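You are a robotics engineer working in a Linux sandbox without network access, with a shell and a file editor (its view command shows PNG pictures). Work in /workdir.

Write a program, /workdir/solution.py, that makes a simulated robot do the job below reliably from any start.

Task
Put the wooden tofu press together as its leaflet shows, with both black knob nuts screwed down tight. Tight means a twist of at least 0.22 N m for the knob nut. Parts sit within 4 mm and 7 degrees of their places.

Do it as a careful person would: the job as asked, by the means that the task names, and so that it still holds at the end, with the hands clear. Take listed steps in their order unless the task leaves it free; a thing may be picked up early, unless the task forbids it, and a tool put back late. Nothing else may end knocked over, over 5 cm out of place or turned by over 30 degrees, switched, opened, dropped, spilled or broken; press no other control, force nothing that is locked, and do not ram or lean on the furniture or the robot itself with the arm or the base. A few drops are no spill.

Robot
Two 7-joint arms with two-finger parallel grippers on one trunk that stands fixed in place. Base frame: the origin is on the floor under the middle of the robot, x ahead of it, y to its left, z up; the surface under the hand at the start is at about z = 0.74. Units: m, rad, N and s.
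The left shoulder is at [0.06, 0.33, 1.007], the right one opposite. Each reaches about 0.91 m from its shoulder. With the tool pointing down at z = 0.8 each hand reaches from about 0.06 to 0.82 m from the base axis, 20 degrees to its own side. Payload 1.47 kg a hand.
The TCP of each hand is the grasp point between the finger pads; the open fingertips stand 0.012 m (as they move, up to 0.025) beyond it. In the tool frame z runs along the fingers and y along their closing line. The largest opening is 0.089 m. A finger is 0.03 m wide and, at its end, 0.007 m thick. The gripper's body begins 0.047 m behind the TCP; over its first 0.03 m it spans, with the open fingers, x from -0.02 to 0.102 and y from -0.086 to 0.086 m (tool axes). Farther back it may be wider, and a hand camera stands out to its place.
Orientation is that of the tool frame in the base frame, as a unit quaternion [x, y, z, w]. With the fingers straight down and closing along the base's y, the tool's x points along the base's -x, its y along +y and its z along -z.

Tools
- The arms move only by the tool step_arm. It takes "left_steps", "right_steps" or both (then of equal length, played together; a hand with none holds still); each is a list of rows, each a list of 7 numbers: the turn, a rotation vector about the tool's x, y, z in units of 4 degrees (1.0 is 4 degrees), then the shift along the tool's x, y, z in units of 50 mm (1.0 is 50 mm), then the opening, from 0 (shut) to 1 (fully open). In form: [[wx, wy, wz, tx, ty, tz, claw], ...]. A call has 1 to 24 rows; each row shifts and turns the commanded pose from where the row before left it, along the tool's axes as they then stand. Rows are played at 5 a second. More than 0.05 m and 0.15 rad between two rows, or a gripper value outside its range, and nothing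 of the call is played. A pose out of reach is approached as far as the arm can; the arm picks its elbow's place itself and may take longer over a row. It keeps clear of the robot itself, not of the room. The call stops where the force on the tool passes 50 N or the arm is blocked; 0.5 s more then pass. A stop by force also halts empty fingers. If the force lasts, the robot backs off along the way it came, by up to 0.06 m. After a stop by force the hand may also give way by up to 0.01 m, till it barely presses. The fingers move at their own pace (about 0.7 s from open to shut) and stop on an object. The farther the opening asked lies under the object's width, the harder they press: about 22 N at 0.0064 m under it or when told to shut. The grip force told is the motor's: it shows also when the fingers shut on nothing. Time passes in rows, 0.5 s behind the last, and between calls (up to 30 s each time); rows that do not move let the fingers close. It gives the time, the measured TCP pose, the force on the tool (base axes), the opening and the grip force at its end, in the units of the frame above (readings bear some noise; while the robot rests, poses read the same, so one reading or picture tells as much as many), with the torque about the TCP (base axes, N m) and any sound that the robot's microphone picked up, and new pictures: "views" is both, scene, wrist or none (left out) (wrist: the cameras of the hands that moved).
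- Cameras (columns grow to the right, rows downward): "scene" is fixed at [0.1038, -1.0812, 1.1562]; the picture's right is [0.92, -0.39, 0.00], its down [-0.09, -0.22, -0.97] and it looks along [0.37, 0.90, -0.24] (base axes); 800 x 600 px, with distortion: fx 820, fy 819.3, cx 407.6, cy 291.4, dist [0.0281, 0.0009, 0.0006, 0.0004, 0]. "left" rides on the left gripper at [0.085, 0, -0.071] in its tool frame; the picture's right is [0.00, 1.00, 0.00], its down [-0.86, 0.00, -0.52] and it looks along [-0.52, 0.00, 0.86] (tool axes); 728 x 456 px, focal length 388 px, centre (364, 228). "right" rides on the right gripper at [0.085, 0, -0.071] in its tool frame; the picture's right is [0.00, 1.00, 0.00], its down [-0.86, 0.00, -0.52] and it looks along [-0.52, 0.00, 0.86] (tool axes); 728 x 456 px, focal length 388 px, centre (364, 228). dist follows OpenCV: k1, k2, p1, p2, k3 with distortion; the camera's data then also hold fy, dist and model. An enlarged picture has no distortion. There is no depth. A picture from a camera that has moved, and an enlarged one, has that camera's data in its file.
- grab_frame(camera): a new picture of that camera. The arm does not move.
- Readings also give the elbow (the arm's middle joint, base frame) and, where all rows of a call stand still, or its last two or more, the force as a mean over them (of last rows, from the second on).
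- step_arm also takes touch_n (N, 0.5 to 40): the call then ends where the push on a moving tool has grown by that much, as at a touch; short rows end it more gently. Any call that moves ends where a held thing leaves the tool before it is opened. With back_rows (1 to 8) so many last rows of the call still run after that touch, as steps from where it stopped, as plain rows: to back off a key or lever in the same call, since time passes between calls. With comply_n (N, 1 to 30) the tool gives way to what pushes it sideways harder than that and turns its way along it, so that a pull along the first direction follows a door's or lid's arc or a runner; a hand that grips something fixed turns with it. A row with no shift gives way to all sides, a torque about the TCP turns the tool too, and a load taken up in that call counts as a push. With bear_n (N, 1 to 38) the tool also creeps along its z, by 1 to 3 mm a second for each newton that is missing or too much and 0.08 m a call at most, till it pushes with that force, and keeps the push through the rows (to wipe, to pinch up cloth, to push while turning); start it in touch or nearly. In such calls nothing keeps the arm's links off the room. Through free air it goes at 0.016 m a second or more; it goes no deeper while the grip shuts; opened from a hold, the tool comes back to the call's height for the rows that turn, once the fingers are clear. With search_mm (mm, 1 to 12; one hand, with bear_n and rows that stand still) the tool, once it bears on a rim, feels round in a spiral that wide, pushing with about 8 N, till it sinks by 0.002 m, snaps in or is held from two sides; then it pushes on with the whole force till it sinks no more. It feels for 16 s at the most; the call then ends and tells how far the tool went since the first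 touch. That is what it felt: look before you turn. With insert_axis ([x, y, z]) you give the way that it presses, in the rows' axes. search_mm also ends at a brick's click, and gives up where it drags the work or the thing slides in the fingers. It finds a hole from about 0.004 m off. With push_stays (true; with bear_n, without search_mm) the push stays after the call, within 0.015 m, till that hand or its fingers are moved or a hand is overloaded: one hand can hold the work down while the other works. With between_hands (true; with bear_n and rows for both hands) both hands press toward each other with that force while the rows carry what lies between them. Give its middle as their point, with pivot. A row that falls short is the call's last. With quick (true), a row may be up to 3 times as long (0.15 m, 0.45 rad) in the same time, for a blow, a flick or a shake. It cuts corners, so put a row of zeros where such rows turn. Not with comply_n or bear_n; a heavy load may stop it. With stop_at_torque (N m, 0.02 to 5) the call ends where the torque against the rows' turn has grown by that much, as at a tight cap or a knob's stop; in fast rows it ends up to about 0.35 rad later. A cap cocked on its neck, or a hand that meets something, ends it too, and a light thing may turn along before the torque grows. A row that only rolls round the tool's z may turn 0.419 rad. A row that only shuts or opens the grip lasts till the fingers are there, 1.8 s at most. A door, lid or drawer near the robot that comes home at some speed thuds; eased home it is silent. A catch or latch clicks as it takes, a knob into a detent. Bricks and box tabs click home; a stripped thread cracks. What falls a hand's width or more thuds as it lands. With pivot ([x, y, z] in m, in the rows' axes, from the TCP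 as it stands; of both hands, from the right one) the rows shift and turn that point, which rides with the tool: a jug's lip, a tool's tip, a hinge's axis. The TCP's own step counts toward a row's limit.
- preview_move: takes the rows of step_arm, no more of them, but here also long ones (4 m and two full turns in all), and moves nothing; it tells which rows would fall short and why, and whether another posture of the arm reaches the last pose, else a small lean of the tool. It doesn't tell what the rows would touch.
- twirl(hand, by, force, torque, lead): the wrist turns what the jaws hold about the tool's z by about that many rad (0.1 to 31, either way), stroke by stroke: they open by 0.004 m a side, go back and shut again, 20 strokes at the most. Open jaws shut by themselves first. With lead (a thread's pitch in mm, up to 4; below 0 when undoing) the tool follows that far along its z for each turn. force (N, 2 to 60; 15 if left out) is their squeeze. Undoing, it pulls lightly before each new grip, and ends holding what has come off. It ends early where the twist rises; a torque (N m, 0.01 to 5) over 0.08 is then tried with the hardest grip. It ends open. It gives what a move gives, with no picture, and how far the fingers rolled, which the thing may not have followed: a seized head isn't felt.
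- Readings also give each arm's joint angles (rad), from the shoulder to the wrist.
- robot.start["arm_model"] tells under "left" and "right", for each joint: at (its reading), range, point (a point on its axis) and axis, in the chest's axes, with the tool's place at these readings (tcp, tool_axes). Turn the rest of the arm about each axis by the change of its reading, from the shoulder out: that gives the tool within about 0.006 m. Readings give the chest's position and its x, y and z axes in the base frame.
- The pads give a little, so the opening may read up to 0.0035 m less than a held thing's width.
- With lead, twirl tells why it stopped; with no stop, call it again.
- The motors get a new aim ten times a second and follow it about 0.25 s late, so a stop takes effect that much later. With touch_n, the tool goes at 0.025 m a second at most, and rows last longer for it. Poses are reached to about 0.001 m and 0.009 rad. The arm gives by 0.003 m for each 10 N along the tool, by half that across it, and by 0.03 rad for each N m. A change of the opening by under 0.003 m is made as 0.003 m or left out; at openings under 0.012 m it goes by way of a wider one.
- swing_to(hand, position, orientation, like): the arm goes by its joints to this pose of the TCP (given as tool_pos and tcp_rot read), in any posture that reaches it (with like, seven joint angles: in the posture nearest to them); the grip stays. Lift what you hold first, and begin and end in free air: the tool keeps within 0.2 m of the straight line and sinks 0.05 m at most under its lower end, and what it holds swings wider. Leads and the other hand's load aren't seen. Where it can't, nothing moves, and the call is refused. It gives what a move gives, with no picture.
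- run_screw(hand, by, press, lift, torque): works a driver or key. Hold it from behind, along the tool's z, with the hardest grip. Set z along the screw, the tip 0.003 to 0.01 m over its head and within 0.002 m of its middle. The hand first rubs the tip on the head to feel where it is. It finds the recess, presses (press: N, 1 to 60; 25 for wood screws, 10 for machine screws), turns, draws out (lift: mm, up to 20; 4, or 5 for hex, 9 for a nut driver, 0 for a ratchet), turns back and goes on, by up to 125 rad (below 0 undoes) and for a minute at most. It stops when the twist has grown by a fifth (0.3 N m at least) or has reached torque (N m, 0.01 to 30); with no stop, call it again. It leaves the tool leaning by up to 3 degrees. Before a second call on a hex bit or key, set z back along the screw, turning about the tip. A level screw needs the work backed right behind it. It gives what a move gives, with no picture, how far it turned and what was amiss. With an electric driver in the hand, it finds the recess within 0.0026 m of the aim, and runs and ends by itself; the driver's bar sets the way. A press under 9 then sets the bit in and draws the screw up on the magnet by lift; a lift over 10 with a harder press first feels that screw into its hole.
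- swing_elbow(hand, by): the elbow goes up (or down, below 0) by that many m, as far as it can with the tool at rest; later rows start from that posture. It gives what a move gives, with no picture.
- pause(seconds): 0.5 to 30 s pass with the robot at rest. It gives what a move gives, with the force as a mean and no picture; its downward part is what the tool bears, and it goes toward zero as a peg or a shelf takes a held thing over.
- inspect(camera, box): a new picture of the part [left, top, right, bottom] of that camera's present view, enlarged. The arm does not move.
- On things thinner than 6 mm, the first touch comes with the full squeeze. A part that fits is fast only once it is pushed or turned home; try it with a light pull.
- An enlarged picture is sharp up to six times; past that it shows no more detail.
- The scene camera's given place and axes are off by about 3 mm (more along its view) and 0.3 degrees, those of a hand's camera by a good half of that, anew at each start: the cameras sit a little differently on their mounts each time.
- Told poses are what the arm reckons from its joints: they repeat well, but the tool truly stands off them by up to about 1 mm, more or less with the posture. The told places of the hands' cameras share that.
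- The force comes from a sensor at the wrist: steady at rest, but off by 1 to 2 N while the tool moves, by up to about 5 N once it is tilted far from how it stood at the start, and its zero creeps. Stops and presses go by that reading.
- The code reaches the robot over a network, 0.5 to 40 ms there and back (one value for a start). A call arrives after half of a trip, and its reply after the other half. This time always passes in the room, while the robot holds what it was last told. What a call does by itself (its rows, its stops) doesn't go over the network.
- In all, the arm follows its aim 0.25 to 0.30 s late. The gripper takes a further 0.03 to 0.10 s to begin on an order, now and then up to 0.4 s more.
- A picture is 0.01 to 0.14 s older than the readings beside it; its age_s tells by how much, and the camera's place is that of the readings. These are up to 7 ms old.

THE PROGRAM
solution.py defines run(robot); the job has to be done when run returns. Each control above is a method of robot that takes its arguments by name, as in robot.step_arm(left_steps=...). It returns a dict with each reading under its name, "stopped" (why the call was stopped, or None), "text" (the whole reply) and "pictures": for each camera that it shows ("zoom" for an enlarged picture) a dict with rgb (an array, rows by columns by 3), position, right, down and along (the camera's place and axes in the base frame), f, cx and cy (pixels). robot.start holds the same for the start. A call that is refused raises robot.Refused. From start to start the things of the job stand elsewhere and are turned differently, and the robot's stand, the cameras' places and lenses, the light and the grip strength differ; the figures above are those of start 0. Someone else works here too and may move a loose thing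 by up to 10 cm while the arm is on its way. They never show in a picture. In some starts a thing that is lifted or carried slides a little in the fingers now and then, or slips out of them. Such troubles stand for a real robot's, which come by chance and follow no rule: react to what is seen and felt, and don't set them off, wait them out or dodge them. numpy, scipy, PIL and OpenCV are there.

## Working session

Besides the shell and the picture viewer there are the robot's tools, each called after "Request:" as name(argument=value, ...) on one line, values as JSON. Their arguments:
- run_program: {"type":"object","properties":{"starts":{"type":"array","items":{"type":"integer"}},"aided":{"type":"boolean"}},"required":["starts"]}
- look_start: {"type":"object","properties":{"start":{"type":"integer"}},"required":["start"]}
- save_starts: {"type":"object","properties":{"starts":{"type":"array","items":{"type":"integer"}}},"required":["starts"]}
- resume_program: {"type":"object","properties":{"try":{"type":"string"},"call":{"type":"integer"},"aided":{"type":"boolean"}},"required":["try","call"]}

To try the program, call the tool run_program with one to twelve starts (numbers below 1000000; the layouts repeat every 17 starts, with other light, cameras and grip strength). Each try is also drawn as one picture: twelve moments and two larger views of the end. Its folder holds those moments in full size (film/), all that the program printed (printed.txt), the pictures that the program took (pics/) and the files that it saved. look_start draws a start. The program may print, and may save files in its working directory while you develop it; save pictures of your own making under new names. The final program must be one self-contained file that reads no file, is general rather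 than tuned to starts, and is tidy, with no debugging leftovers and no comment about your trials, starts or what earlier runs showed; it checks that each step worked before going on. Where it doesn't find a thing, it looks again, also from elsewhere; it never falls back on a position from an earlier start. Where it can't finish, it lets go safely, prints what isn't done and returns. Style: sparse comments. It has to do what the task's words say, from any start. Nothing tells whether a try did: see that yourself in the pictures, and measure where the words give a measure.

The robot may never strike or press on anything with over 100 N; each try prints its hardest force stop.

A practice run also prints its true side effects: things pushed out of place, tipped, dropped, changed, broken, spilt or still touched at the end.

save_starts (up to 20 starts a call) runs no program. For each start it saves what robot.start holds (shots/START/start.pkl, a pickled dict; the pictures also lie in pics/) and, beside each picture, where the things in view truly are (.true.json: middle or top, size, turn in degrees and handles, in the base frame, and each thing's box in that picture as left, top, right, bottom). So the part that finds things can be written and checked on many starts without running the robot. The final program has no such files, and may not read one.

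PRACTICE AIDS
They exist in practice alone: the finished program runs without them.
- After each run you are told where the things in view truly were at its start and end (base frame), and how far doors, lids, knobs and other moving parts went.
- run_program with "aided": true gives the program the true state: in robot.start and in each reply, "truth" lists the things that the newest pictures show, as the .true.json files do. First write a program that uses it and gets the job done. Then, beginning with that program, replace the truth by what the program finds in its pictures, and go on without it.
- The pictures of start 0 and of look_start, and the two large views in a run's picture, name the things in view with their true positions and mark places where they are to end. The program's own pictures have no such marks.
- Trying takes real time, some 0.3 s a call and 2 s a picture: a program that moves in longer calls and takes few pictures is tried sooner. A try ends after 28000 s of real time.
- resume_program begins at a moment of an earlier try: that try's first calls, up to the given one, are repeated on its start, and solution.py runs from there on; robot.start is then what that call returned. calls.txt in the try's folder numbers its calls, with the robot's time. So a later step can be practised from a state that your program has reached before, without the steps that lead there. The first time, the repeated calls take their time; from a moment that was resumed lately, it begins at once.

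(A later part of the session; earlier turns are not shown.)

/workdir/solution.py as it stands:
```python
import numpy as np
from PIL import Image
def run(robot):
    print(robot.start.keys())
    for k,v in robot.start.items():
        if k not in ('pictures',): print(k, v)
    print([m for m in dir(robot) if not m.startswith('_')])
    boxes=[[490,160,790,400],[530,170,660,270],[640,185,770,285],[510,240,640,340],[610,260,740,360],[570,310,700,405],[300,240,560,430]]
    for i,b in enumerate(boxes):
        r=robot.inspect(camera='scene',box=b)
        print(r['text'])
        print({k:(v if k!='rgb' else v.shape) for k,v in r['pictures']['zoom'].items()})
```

View /workdir/dev/lay0.png

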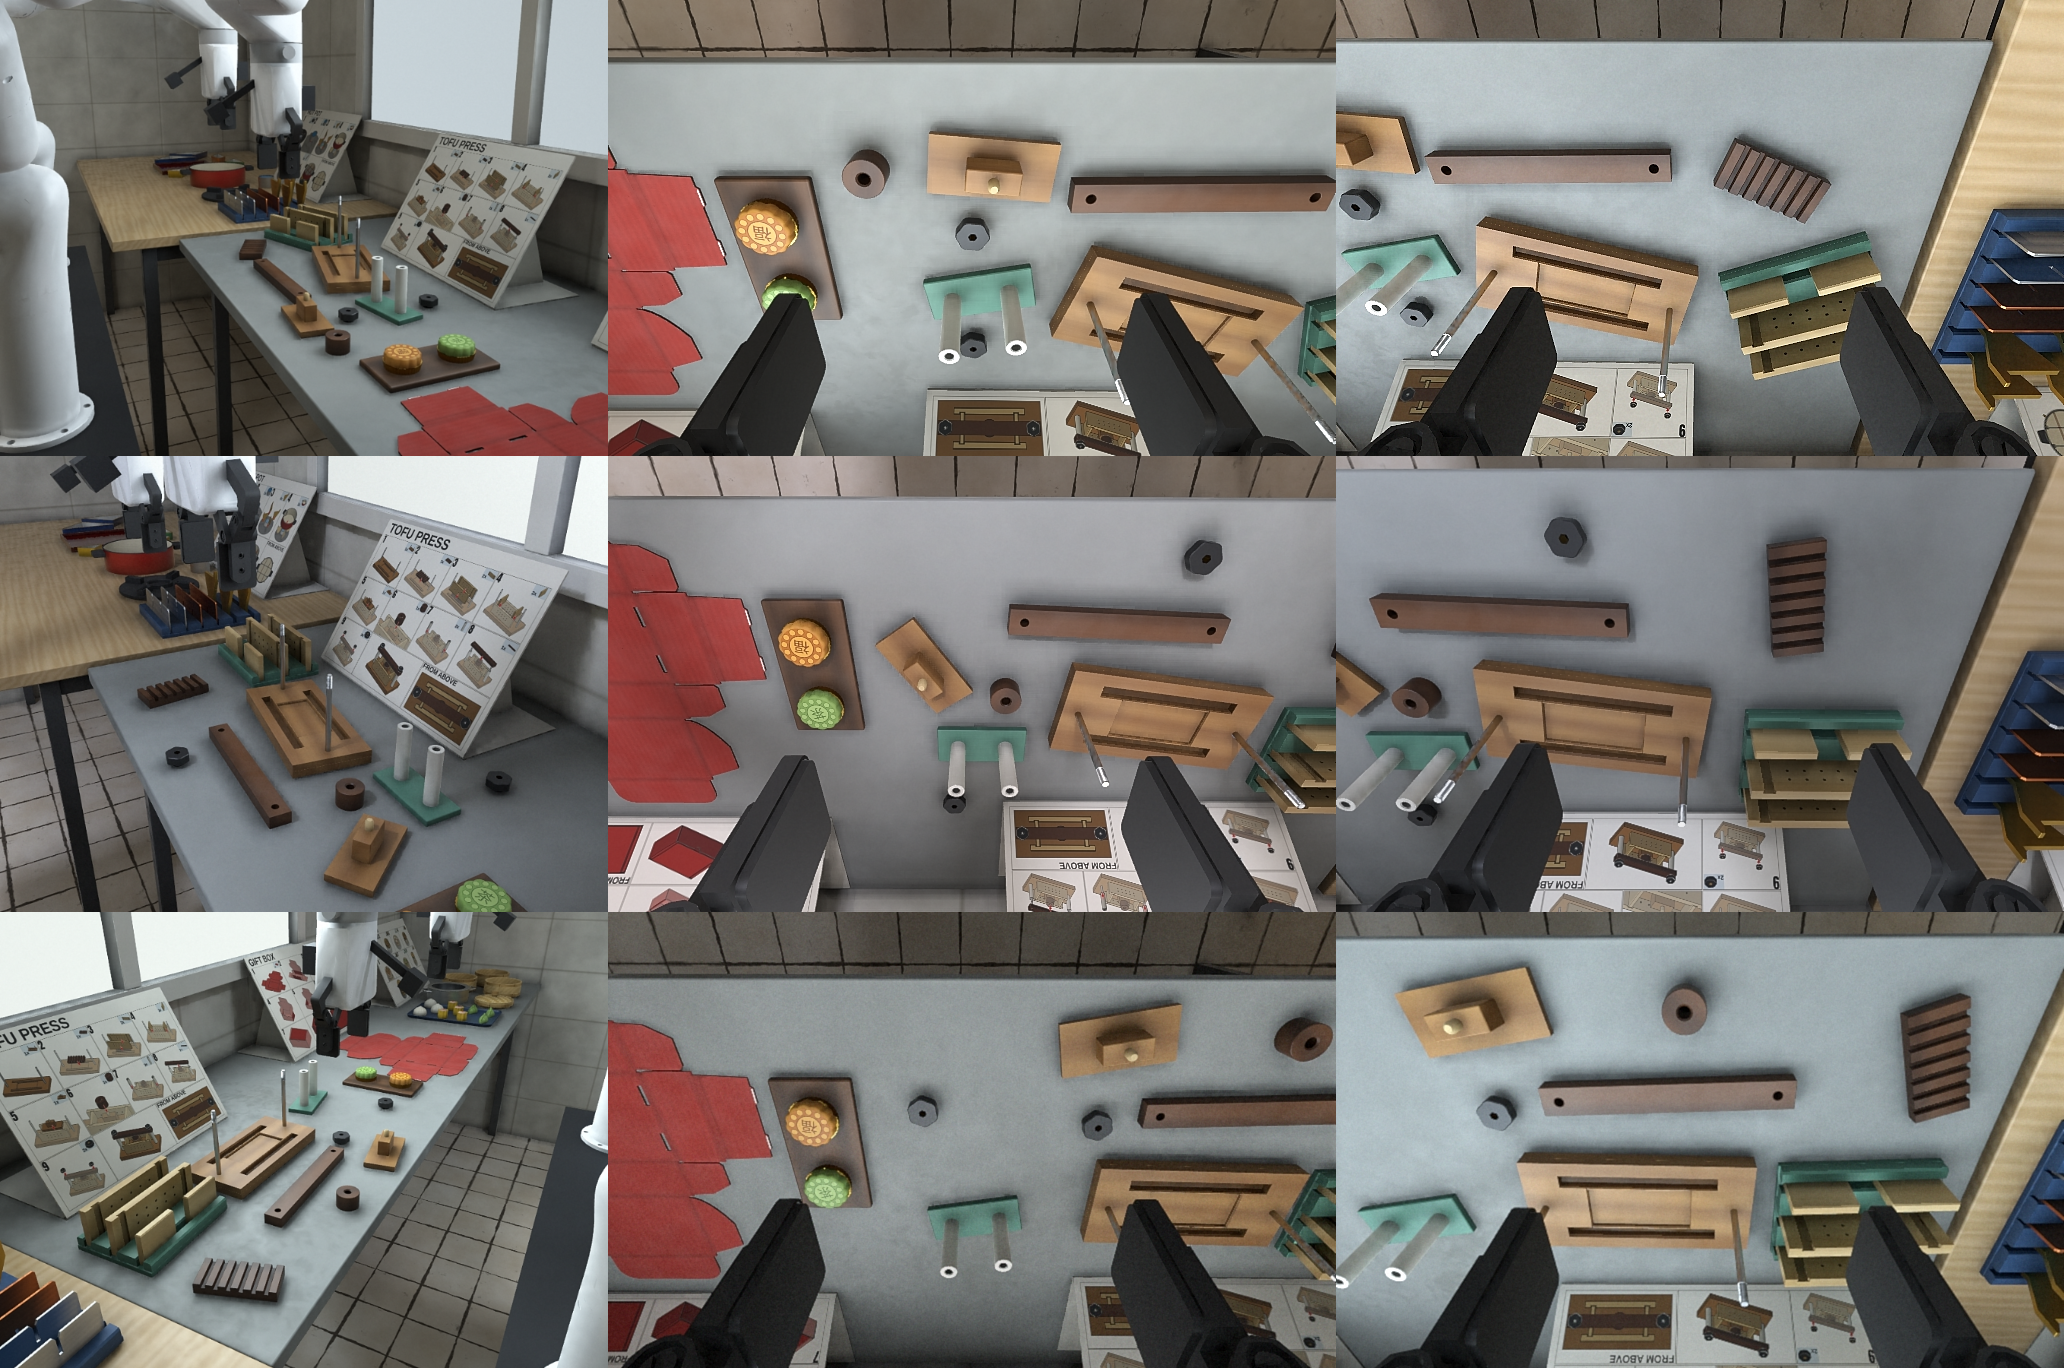

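View /workdir/dev/lay1.png

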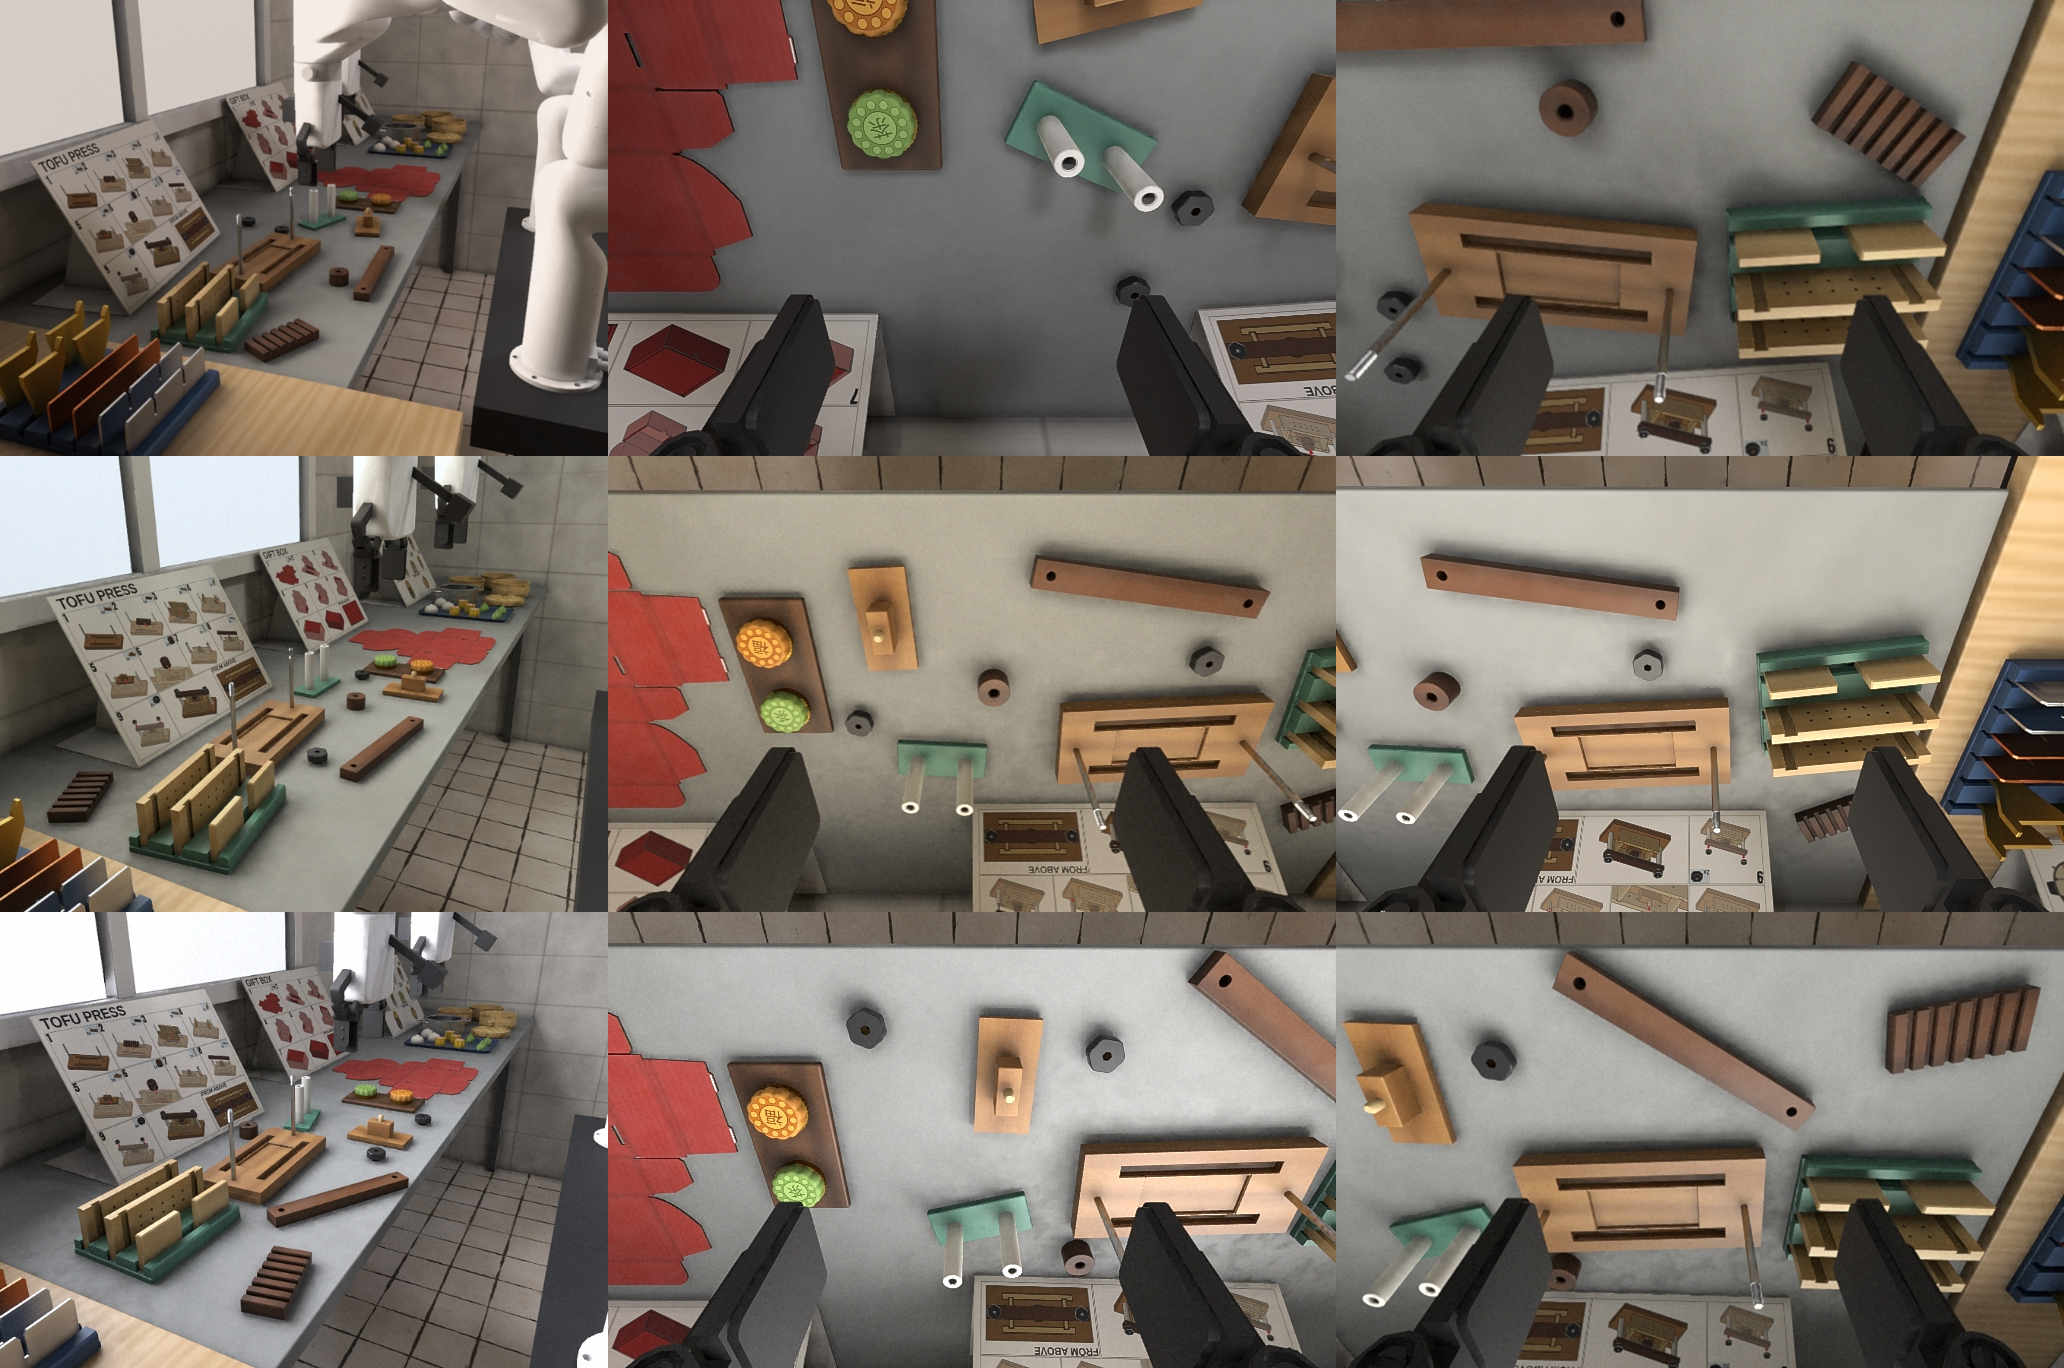

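View /workdir/dev/lay3.png

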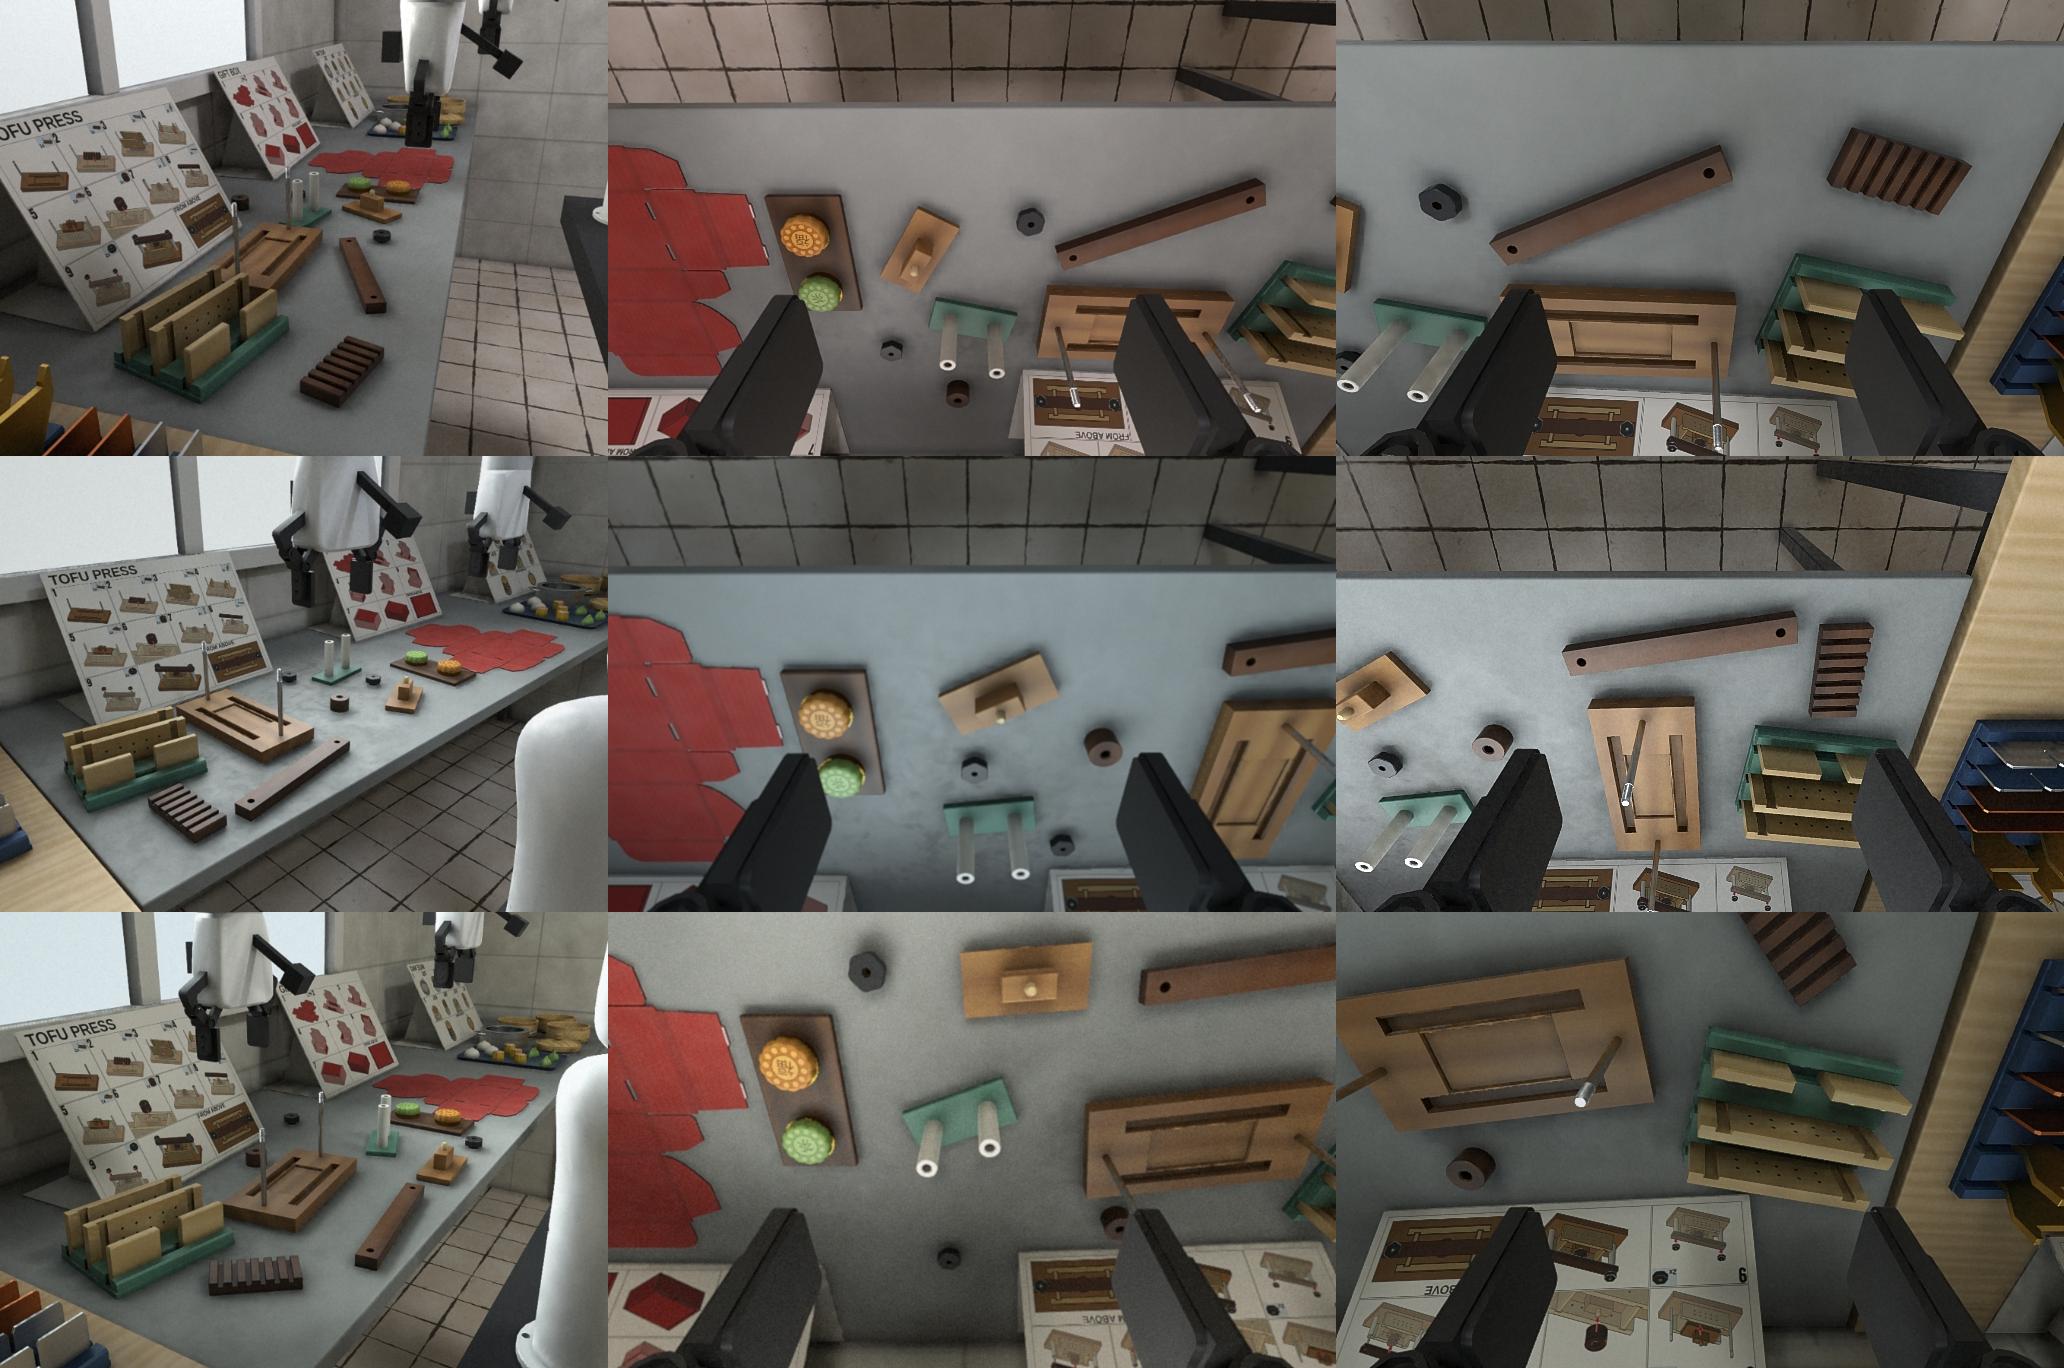

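```bash
cd /workdir; cat > dev/xlib.py <<'EOF'
import numpy as np, time
from scipy.spatial.transform import Rotation as Rot
def rz(a): return Rot.from_rotvec([0,0,a]).as_matrix()
DOWN=np.diag([-1.,1,-1])
def tool(yaw,tilt=0):
    return rz(np.radians(yaw))@DOWN@Rot.from_rotvec([0,np.radians(tilt),0]).as_matrix()
class Arm:
    def __init__(s,robot,side):
        s.robot=robot; s.side=side; s.claw=1.0; s.upd(robot.start)
    def upd(s,r):
        s.p=np.array(r[s.side+'_tool_pos']); s.R=Rot.from_quat(r[s.side+'_tcp_rot']).as_matrix()
        s.q=np.array(r[s.side+'_joint angles']); s.f=np.array(r[s.side+'_force']); s.t=np.array(r[s.side+'_ft_torque']); s.gap=r[s.side+'_finger_gap']; s.ff=r[s.side+'_finger_force']; s.r=r
    def rows(s,p,R,step=0.04,turn=0.12):
        rv=Rot.from_matrix(s.R.T@R).as_rotvec(); d=np.array(p)-s.p
        n=max(1,int(np.ceil(np.linalg.norm(d)/step)),int(np.ceil(np.linalg.norm(rv)/turn)))
        out=[]
        for i in range(n):
            Ri=s.R@Rot.from_rotvec(rv*i/n).as_matrix()
            out.append([*(rv/n/np.radians(4)),*(Ri.T@d/n/0.05),s.claw])
        return [[float(x) for x in r] for r in out]
    def play(s,rows,**kw):
        for i in range(0,len(rows),24):
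            r=s.robot.step_arm(**{s.side+'_steps':rows[i:i+24]},**kw); s.upd(r)
            if r['stopped']: break
        return r
    def move(s,p,R=None,step=0.04,turn=0.12,**kw):
        R=s.R if R is None else R
        r=s.play(s.rows(p,R,step,turn),**kw)
        print(s.side,'move',np.round(p,4),'err mm',np.round((s.p-p)*1e3,1),'deg',np.round(np.degrees(Rot.from_matrix(s.R@R.T).as_rotvec()),2),'q',s.q,'F',s.f,'T',s.t,r['stopped'],'t',r['time_s'])
        return r
    def grip(s,c):
        s.claw=c; r=s.play([[0,0,0,0,0,0,c]]); print('grip',c,s.gap,s.ff,s.f); return r
    def pic(s): return s.robot.grab_frame(camera=s.side)
    def zoom(s,box): return s.robot.inspect(camera=s.side,box=[int(b) for b in box])
    def view(s,target,dist,yaw,tilt):
        R=tool(yaw,tilt); along=R@np.array([-0.5167,0,0.8562]); c=np.array(target)-along*dist
        return s.move(c-R@np.array([0.085,0,-0.071]),R)
EOF
cat dev/xlib.py > solution.py; cat >> solution.py <<'EOF'
def run(robot):
    L=Arm(robot,'left'); R=Arm(robot,'right')
    r=R.view([0.85,-0.05,0.87],0.33,0,-20); print(r['text']); print(r.keys())
    R.pic()
    R.zoom([244,153,484,303])
    R.view([0.79,-0.08,0.79],0.33,0,-10); R.pic(); R.zoom([244,153,484,303])
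    R.view([0.472,-0.18,0.76],0.25,0,0); R.pic()
    R.view([0.472,-0.18,0.76],0.25,0,31); R.pic(); R.zoom([244,153,484,303])
    R.view([0.653,0.032,0.76],0.33,0,10); R.pic(); 
    R.move([0.4,-0.3,1.05],tool(0))
    L.view([0.653,0.032,0.76],0.33,-16,10); L.pic(); L.zoom([184,115,544,341])
    L.view([0.676,0.3,0.78],0.3,20,0); L.pic(); L.zoom([214,134,514,322])
    L.view([0.676,0.3,0.78],0.3,20,20); L.pic(); L.zoom([214,134,514,322])
    L.view([0.516,0.245,0.75],0.25,-24,0); L.pic(); L.zoom([244,153,484,303])
    for y in (-45,-90,-135,-179):
        L.move([0.5,0.25,1.0],tool(y))
    for y in (-90,0,45,90):
        L.move([0.5,0.25,1.0],tool(y))
    for y in (-45,-90,-135,-179):
        R.move([0.5,-0.25,1.0],tool(y))
    for y in (-90,0,45,90):
        R.move([0.5,-0.25,1.0],tool(y))
EOF
```

```text
(no output)
```

Request:
run_program(starts=[0])

```text
start 0: the program ran to its end; ended at 52 s after 42 calls; force stops 0; side effects: none; picture: runs/003_start0/film.png
truly, at the start (base frame, m): tofu press base middle [0.653, 0.032, 0.811], turned -106.0 degrees; ribbed drain board middle [0.516, 0.245, 0.749], turned 66.0 degrees; grooved side board middle [0.676, 0.3, 0.779], turned -70.0 degrees; end board middle [0.647, 0.237, 0.774], turned -70.0 degrees; grooved side board middle [0.721, 0.316, 0.779], turned -70.0 degrees; end board middle [0.614, 0.331, 0.774], turned -70.0 degrees; pressing lid middle [0.472, -0.18, 0.767], turned -95.0 degrees; round pressing block middle [0.476, -0.294, 0.753], turned 168.0 degrees; stop sleeve middle [0.618, -0.157, 0.79], turned 101.0 degrees; stop sleeve middle [0.629, -0.22, 0.79], turned 101.0 degrees; cross bar middle [0.498, 0.018, 0.749], turned -90.0 degrees; knob nut middle [0.701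, -0.196, 0.749], turned 103.0 degrees; knob nut middle [0.541, -0.197, 0.749], turned -5.0 degrees; baked mooncake middle [0.527, -0.395, 0.761], turned -100.0 degrees; green peg stand middle [0.623, -0.188, 0.755], turned -79.0 degrees; cooling board middle [0.572, -0.395, 0.745], turned -90.0 degrees
truly, at the end (base frame, m): tofu press base middle [0.653, 0.032, 0.811], turned -106.0 degrees; ribbed drain board middle [0.516, 0.245, 0.749], turned 66.0 degrees; grooved side board middle [0.676, 0.3, 0.779], turned -70.0 degrees; end board middle [0.647, 0.237, 0.774], turned -70.0 degrees; grooved side board middle [0.721, 0.316, 0.779], turned -70.0 degrees; end board middle [0.614, 0.331, 0.774], turned -70.0 degrees; pressing lid middle [0.472, -0.18, 0.767], turned -95.0 degrees; round pressing block middle [0.476, -0.294, 0.753], turned 168.0 degrees; stop sleeve middle [0.618, -0.157, 0.79], turned 101.0 degrees; stop sleeve middle [0.629, -0.22, 0.79], turned 101.0 degrees; cross bar middle [0.498, 0.018, 0.749], turned -90.0 degrees; knob nut middle [0.701, -0.196, 0.749], turned 103.0 degrees; knob nut middle [0.541, -0.197, 0.749], turned -5.0 degrees; baked mooncake middle [0.527, -0.395, 0.761], turned -100.0 degrees; green peg stand middle [0.623, -0.188, 0.755], turned -79.0 degrees; cooling board middle [0.572, -0.395, 0.745], turned -90.0 degrees
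-0.4] deg [ 0.18  0.21 73.25] q [-0.6    1.847  2.498  1.902 -1.578  2.527 -3.056] F [-0.1 -0.2  0. ] T [ 0.04 -0.02  0.  ] None t 25.7
left move [0.5  0.25 1.  ] err mm [ 0.1 -0.8 -0.4] deg [  0.27   0.14 117.25] q [-0.6    1.847  2.498  1.902 -1.578  2.527 -3.056] F [ 0.  -0.2  0.1] T [ 0.03 -0.01  0.  ] None t 26.4
left move [0.5  0.25 1.  ] err mm [ 0.1 -0.8 -0.5] deg [ 0.08  0.25 28.25] q [-0.6    1.847  2.498  1.902 -1.578  2.527 -3.056] F [-0.1 -0.1 -0.1] T [ 0.03 -0.02 -0.01] None t 27.2
left move [0.5  0.25 1.  ] err mm [0.  1.1 0.6] deg [-0.11 -0.11  0.  ] q [-0.717  1.756  2.386  1.908 -1.478  2.395 -1.99 ] F [-0.1  0.   0. ] T [ 0.02 -0.01  0.  ] None t 29.6
left move [0.5  0.25 1.  ] err mm [-0.3 -0.5 -0.6] deg [ 0.15 -0.06  0.03] q [-0.733  1.737  2.361  1.911 -1.463  2.37  -1.204] F [-0.1  0.  -0.2] T [0.01 0.   0.01] None t 31.5
left move [0.5  0.25 1.  ] err mm [0.2 0.4 0.4] deg [ 0.08 -0.08 -0.16] q [-0.768  1.703  2.33   1.909 -1.431  2.328 -0.429] F [-0.2  0.  -0.2] T [ 0.02 -0.03  0.  ] None t 33.5
right move [ 0.5  -0.25  1.  ] err mm [-1.1 -0.7 -0.4] deg [-0.26 -0.02 -0.03] q [ 0.545 -0.105 -0.349  2.056 -0.044  1.185 -2.142] F [-0.1 -0.3 -0.1] T [ 0.03 -0.02  0.01] None t 36.2
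right move [ 0.5  -0.25  1.  ] err mm [0. 0. 1.] deg [ 0.24  0.24 -0.16] q [ 0.496 -0.096 -0.305  2.044 -0.028  1.194 -1.367] F [-0.2  0.2 -0.4] T [-0.03 -0.02  0.01] None t 38.2
right move [ 0.5  -0.25  1.  ] err mm [ 0.3 -0.3  0.1] deg [-0.11 -0.04  0.18] q [ 0.449 -0.098 -0.258  2.051 -0.03   1.183 -0.586] F [ 0.1 -0.1 -0.1] T [0.   0.02 0.  ] None t 40.2
right move [ 0.5  -0.25  1.  ] err mm [-0.1  0.1 -0.2] deg [ 0.23 -0.23 -0.08] q [ 0.403 -0.099 -0.216  2.056 -0.019  1.18   0.178] F [0.1 0.1 0.3] T [-0.01  0.01  0.01] None t 42.1
right move [ 0.5  -0.25  1.  ] err mm [0.1 0.6 0.1] deg [ 0.08  0.24 -0.08] q [ 0.449 -0.093 -0.26   2.044 -0.023  1.192 -1.37 ] F [-0.1 -0.2 -0.2] T [ 0.02 -0.01  0.01] None t 45.3
right move [ 0.5  -0.25  1.  ] err mm [-0.1  0.5  0. ] deg [-0.11  0.11  0.11] q [ 0.496 -0.096 -0.302  2.047 -0.033  1.19  -2.937] F [-0.1  0.1 -0.6] T [-0.02 -0.01  0.01] None t 48.6
right move [ 0.5  -0.25  1.  ] err mm [ 0.3  0.3 -0.2] deg [-0.11 -0.04  0.13] q [ 1.918 -0.96  -1.232  1.976 -0.885  1.593 -3.06 ] F [ 0.   0.1 -0.3] T [-0.02  0.02 -0.01] None t 50.7
right move [ 0.5  -0.25  1.  ] err mm [ 0.3 -0.5  0.3] deg [  0.08  -0.08 -28.25] q [ 2.515 -1.831 -0.665  1.908 -1.562  2.501 -3.061] F [0.1 0.  0. ] T [-0.02  0.03  0.  ] None t 52.0
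```

```bash
cd /workdir; cat runs/003_start0/printed.txt | cut -c1-260 | head -42; ls runs/003_start0/pics | grep png | tr '\n' ' '
```

```text
right move [ 0.6973 -0.05    1.0395] err mm [-0.3  0.2  2. ] deg [-0.25  0.19  0.07] q [ 1.014  0.723 -0.932  1.166  0.492  1.164 -2.944] F [-0.3  0.2  0.1] T [-0.01 -0.05  0.01] None t 2.2
time_s: 2.2
left_tool_pos: [0.4306, 0.1688, 1.0507]
left_tcp_rot: [0.0, 1.0, 0.0, 0.0]
left_force: [0.1, 0.2, -0.1]
left_ft_torque: [-0.03, 0.02, 0.0]
left_finger_gap: 0.0887
left_finger_force: 0.1
left_joint angles: [0.693, -0.264, -0.248, 2.066, -0.066, 1.332, -2.672]
left_elbow: [0.047, 0.3569, 1.303]
right_tool_pos: [0.697, -0.0498, 1.0415]
right_tcp_rot: [-0.001, 0.985, -0.002, 0.172]
right_force: [-0.3, 0.2, 0.1]
right_ft_torque: [-0.01, -0.05, 0.01]
right_finger_gap: 0.0887
right_finger_force: 0.1
right_joint angles: [1.014, 0.723, -0.932, 1.166, 0.492, 1.164, -2.944]
right_elbow: [0.2101, -0.168, 1.206]
right joints allow a turn about the tool's z of: [6.109, -0.175]
chest position: [-0.0001, -0.0001, 1.007]
chest axes: [[1.0, 0.0001, 0.0001], [-0.0001, 1.0, 0.0], [-0.0001, 0.0, 1.0]]
dict_keys(['stopped', 'text', 'time_s', 'left_tool_pos', 'left_tcp_rot', 'left_force', 'left_ft_torque', 'left_finger_gap', 'left_finger_force', 'left_joint angles', 'left_elbow', 'right_tool_pos', 'right_tcp_rot', 'right_force', 'right_ft_torque', 'right_fing
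right move [ 0.6691 -0.08    0.9835] err mm [-0.6  0.9 -1. ] deg [ 0.46 -0.55  0.04] q [ 1.009  0.696 -0.906  1.318  0.524  1.197 -3.016] F [-0.7  0.6 -0.3] T [-0.05 -0.08 -0.01] None t 3.2
right move [ 0.4278 -0.18    0.903 ] err mm [ 0.4 -0.7  0.5] deg [-0.11  0.34 -0.11] q [ 1.436 -0.295 -1.014  2.391 -0.311  0.939 -2.51 ] F [0.2 0.  0.1] T [-0.01  0.03  0.  ] None t 5.4
right move [ 0.5078 -0.18    0.9054] err mm [-0.2  0.4  0.3] deg [ 0.03 -0.04  0.11] q [ 0.623  0.55  -0.478  1.522  0.316  1.676 -3.061] F [ 0.  -0.3  0.1] T [ 0.01  0.   -0.04] None t 7.2
right move [0.6055 0.032  0.9832] err mm [ -6.1 -14.8  -5.8] deg [-0.13  1.36 -0.22] q [ 0.59   1.056 -0.298  0.38   0.354  1.895 -2.637] F [ 0.1 -0.3  0. ] T [ 0.03  0.02 -0.01] None t 9.4
right move [ 0.4  -0.3   1.05] err mm [ 1.   0.4 -0.2] deg [ 0.11 -0.11  0.  ] q [ 0.599 -0.517 -0.4    2.244 -0.197  1.381 -2.859] F [ 0.2  0.1 -0.2] T [-0.02  0.04  0.  ] None t 13.2
left move [0.6074 0.0451 0.9832] err mm [ 0.4 -0.3  1. ] deg [ 0.08 -0.17  0.07] q [ 0.565  0.754 -0.199  0.892  0.157  1.679 -3.007] F [ 0.2 -0.2  0.8] T [0.01 0.   0.  ] None t 14.9
left move [0.6102 0.2761 0.9659] err mm [ 0.6 -0.7 -1.4] deg [-0.13  0.09 -0.3 ] q [ 0.457  0.305 -0.415  1.688  0.134  1.176 -2.789] F [-0.2  0.3  0. ] T [-0.05 -0.02  0.  ] None t 17.6
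left move [0.6739 0.2992 0.9786] err mm [-7.5 -1.7 -1.6] deg [ 0.6  -1.91  0.06] q [ 0.103  0.953 -0.314  0.572  0.349  1.939 -2.838] F [0.3 0.  0.1] T [0.   0.05 0.  ] None t 19.6
left move [0.4756 0.263  0.8931] err mm [0.2 0.9 0.4] deg [ 0.34 -0.07 -0.01] q [-1.529  0.389  1.752  2.316 -0.482  0.96  -3.032] F [0.4 0.9 0.1] T [-0.1   0.07  0.  ] None t 21.9
left move [0.5  0.25 1.  ] err mm [-0.1 -0.5  0.2] deg [-0.32  0.13  0.23] q [-1.225  0.96   1.909  1.974 -0.878  1.593 -3.058] F [-0.1  0.  -0.5] T [0.01 0.   0.01] None t 23.5
left move [0.5  0.25 1.  ] err mm [-0.1 -0.3 -0.4] deg [-0.16  0.16 28.25] q [-0.602  1.85   2.499  1.906 -1.578  2.525 -3.058] F [0.  0.2 0.2] T [-0.01  0.   -0.01] None t 24.9
left move [0.5  0.25 1.  ] err mm [ 0.1 -0.8 -0.4] deg [ 0.18  0.21 73.25] q [-0.6    1.847  2.498  1.902 -1.578  2.527 -3.056] F [-0.1 -0.2  0. ] T [ 0.04 -0.02  0.  ] None t 25.7
left move [0.5  0.25 1.  ] err mm [ 0.1 -0.8 -0.4] deg [  0.27   0.14 117.25] q [-0.6    1.847  2.498  1.902 -1.578  2.527 -3.056] F [ 0.  -0.2  0.1] T [ 0.03 -0.01  0.  ] None t 26.4
left move [0.5  0.25 1.  ] err mm [ 0.1 -0.8 -0.5] deg [ 0.08  0.25 28.25] q [-0.6    1.847  2.498  1.902 -1.578  2.527 -3.056] F [-0.1 -0.1 -0.1] T [ 0.03 -0.02 -0.01] None t 27.2
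left move [0.5  0.25 1.  ] err mm [0.  1.1 0.6] deg [-0.11 -0.11  0.  ] q [-0.717  1.756  2.386  1.908 -1.478  2.395 -1.99 ] F [-0.1  0.   0. ] T [ 0.02 -0.01  0.  ] None t 29.6
left move [0.5  0.25 1.  ] err mm [-0.3 -0.5 -0.6] deg [ 0.15 -0.06  0.03] q [-0.733  1.737  2.361  1.911 -1.463  2.37  -1.204] F [-0.1  0.  -0.2] T [0.01 0.   0.01] None t 31.5
left move [0.5  0.25 1.  ] err mm [0.2 0.4 0.4] deg [ 0.08 -0.08 -0.16] q [-0.768  1.703  2.33   1.909 -1.431  2.328 -0.429] F [-0.2  0.  -0.2] T [ 0.02 -0.03  0.  ] None t 33.5
right move [ 0.5  -0.25  1.  ] err mm [-1.1 -0.7 -0.4] deg [-0.26 -0.02 -0.03] q [ 0.545 -0.105 -0.349  2.056 -0.044  1.185 -2.142] F [-0.1 -0.3 -0.1] T [ 0.03 -0.02  0.01] None t 36.2
right move [ 0.5  -0.25  1.  ] err mm [0. 0. 1.] deg [ 0.24  0.24 -0.16] q [ 0.496 -0.096 -0.305  2.044 -0.028  1.194 -1.367] F [-0.2  0.2 -0.4] T [-0.03 -0.02  0.01] None t 38.2
right move [ 0.5  -0.25  1.  ] err mm [ 0.3 -0.3  0.1] deg [-0.11 -0.04  0.18] q [ 0.449 -0.098 -0.258  2.051 -0.03   1.183 -0.586] F [ 0.1 -0.1 -0.1] T [0.   0.02 0.  ] None t 40.2
000_left.png 000_right.png 000_scene.png 002_right.png 003_zoom.png 005_right.png 006_zoom.png 009_right.png 011_right.png 012_zoom.png 014_right.png 018_left.png 019_zoom.png 021_left.png 022_zoom.png 025_left.png 026_zoom.png 028_left.png 029_zoom.png 
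```

```bash
cd /workdir; cat > dev/mont.py <<'EOF'
import sys, cv2, numpy as np
out=sys.argv[1]; cols=int(sys.argv[2]); w=int(sys.argv[3]); ims=[]
for f in sys.argv[4:]:
    rot=f.endswith('@'); f=f.rstrip('@'); im=cv2.imread(f)
    if rot: im=im[::-1,::-1].copy()
    im=cv2.resize(im,(w,int(w*im.shape[0]/im.shape[1])),interpolation=cv2.INTER_AREA)
    cv2.putText(im,f.split('/')[-1][:-4],(3,14),0,0.5,(0,255,255),1); ims.append(im)
h=max(i.shape[0] for i in ims)
ims=[np.vstack([i,np.zeros((h-i.shape[0],w,3),np.uint8)]) for i in ims]
while len(ims)%cols: ims.append(np.zeros_like(ims[0]))
cv2.imwrite(out,np.vstack([np.hstack(ims[i:i+cols]) for i in range(0,len(ims),cols)]))
EOF
P=runs/003_start0/pics; python3 dev/mont.py dev/m.png 2 728 $P/002_right.png@ $P/003_zoom.png@ $P/005_right.png@ $P/006_zoom.png@; python3 dev/mont.py dev/m2.png 2 728 $P/011_right.png $P/012_zoom.png $P/018_left.png $P/019_zoom.png $P/022_zoom.png $P/026_zoom.png $P/028_left.png $P/029_zoom.png
```

```text
(no output)
```

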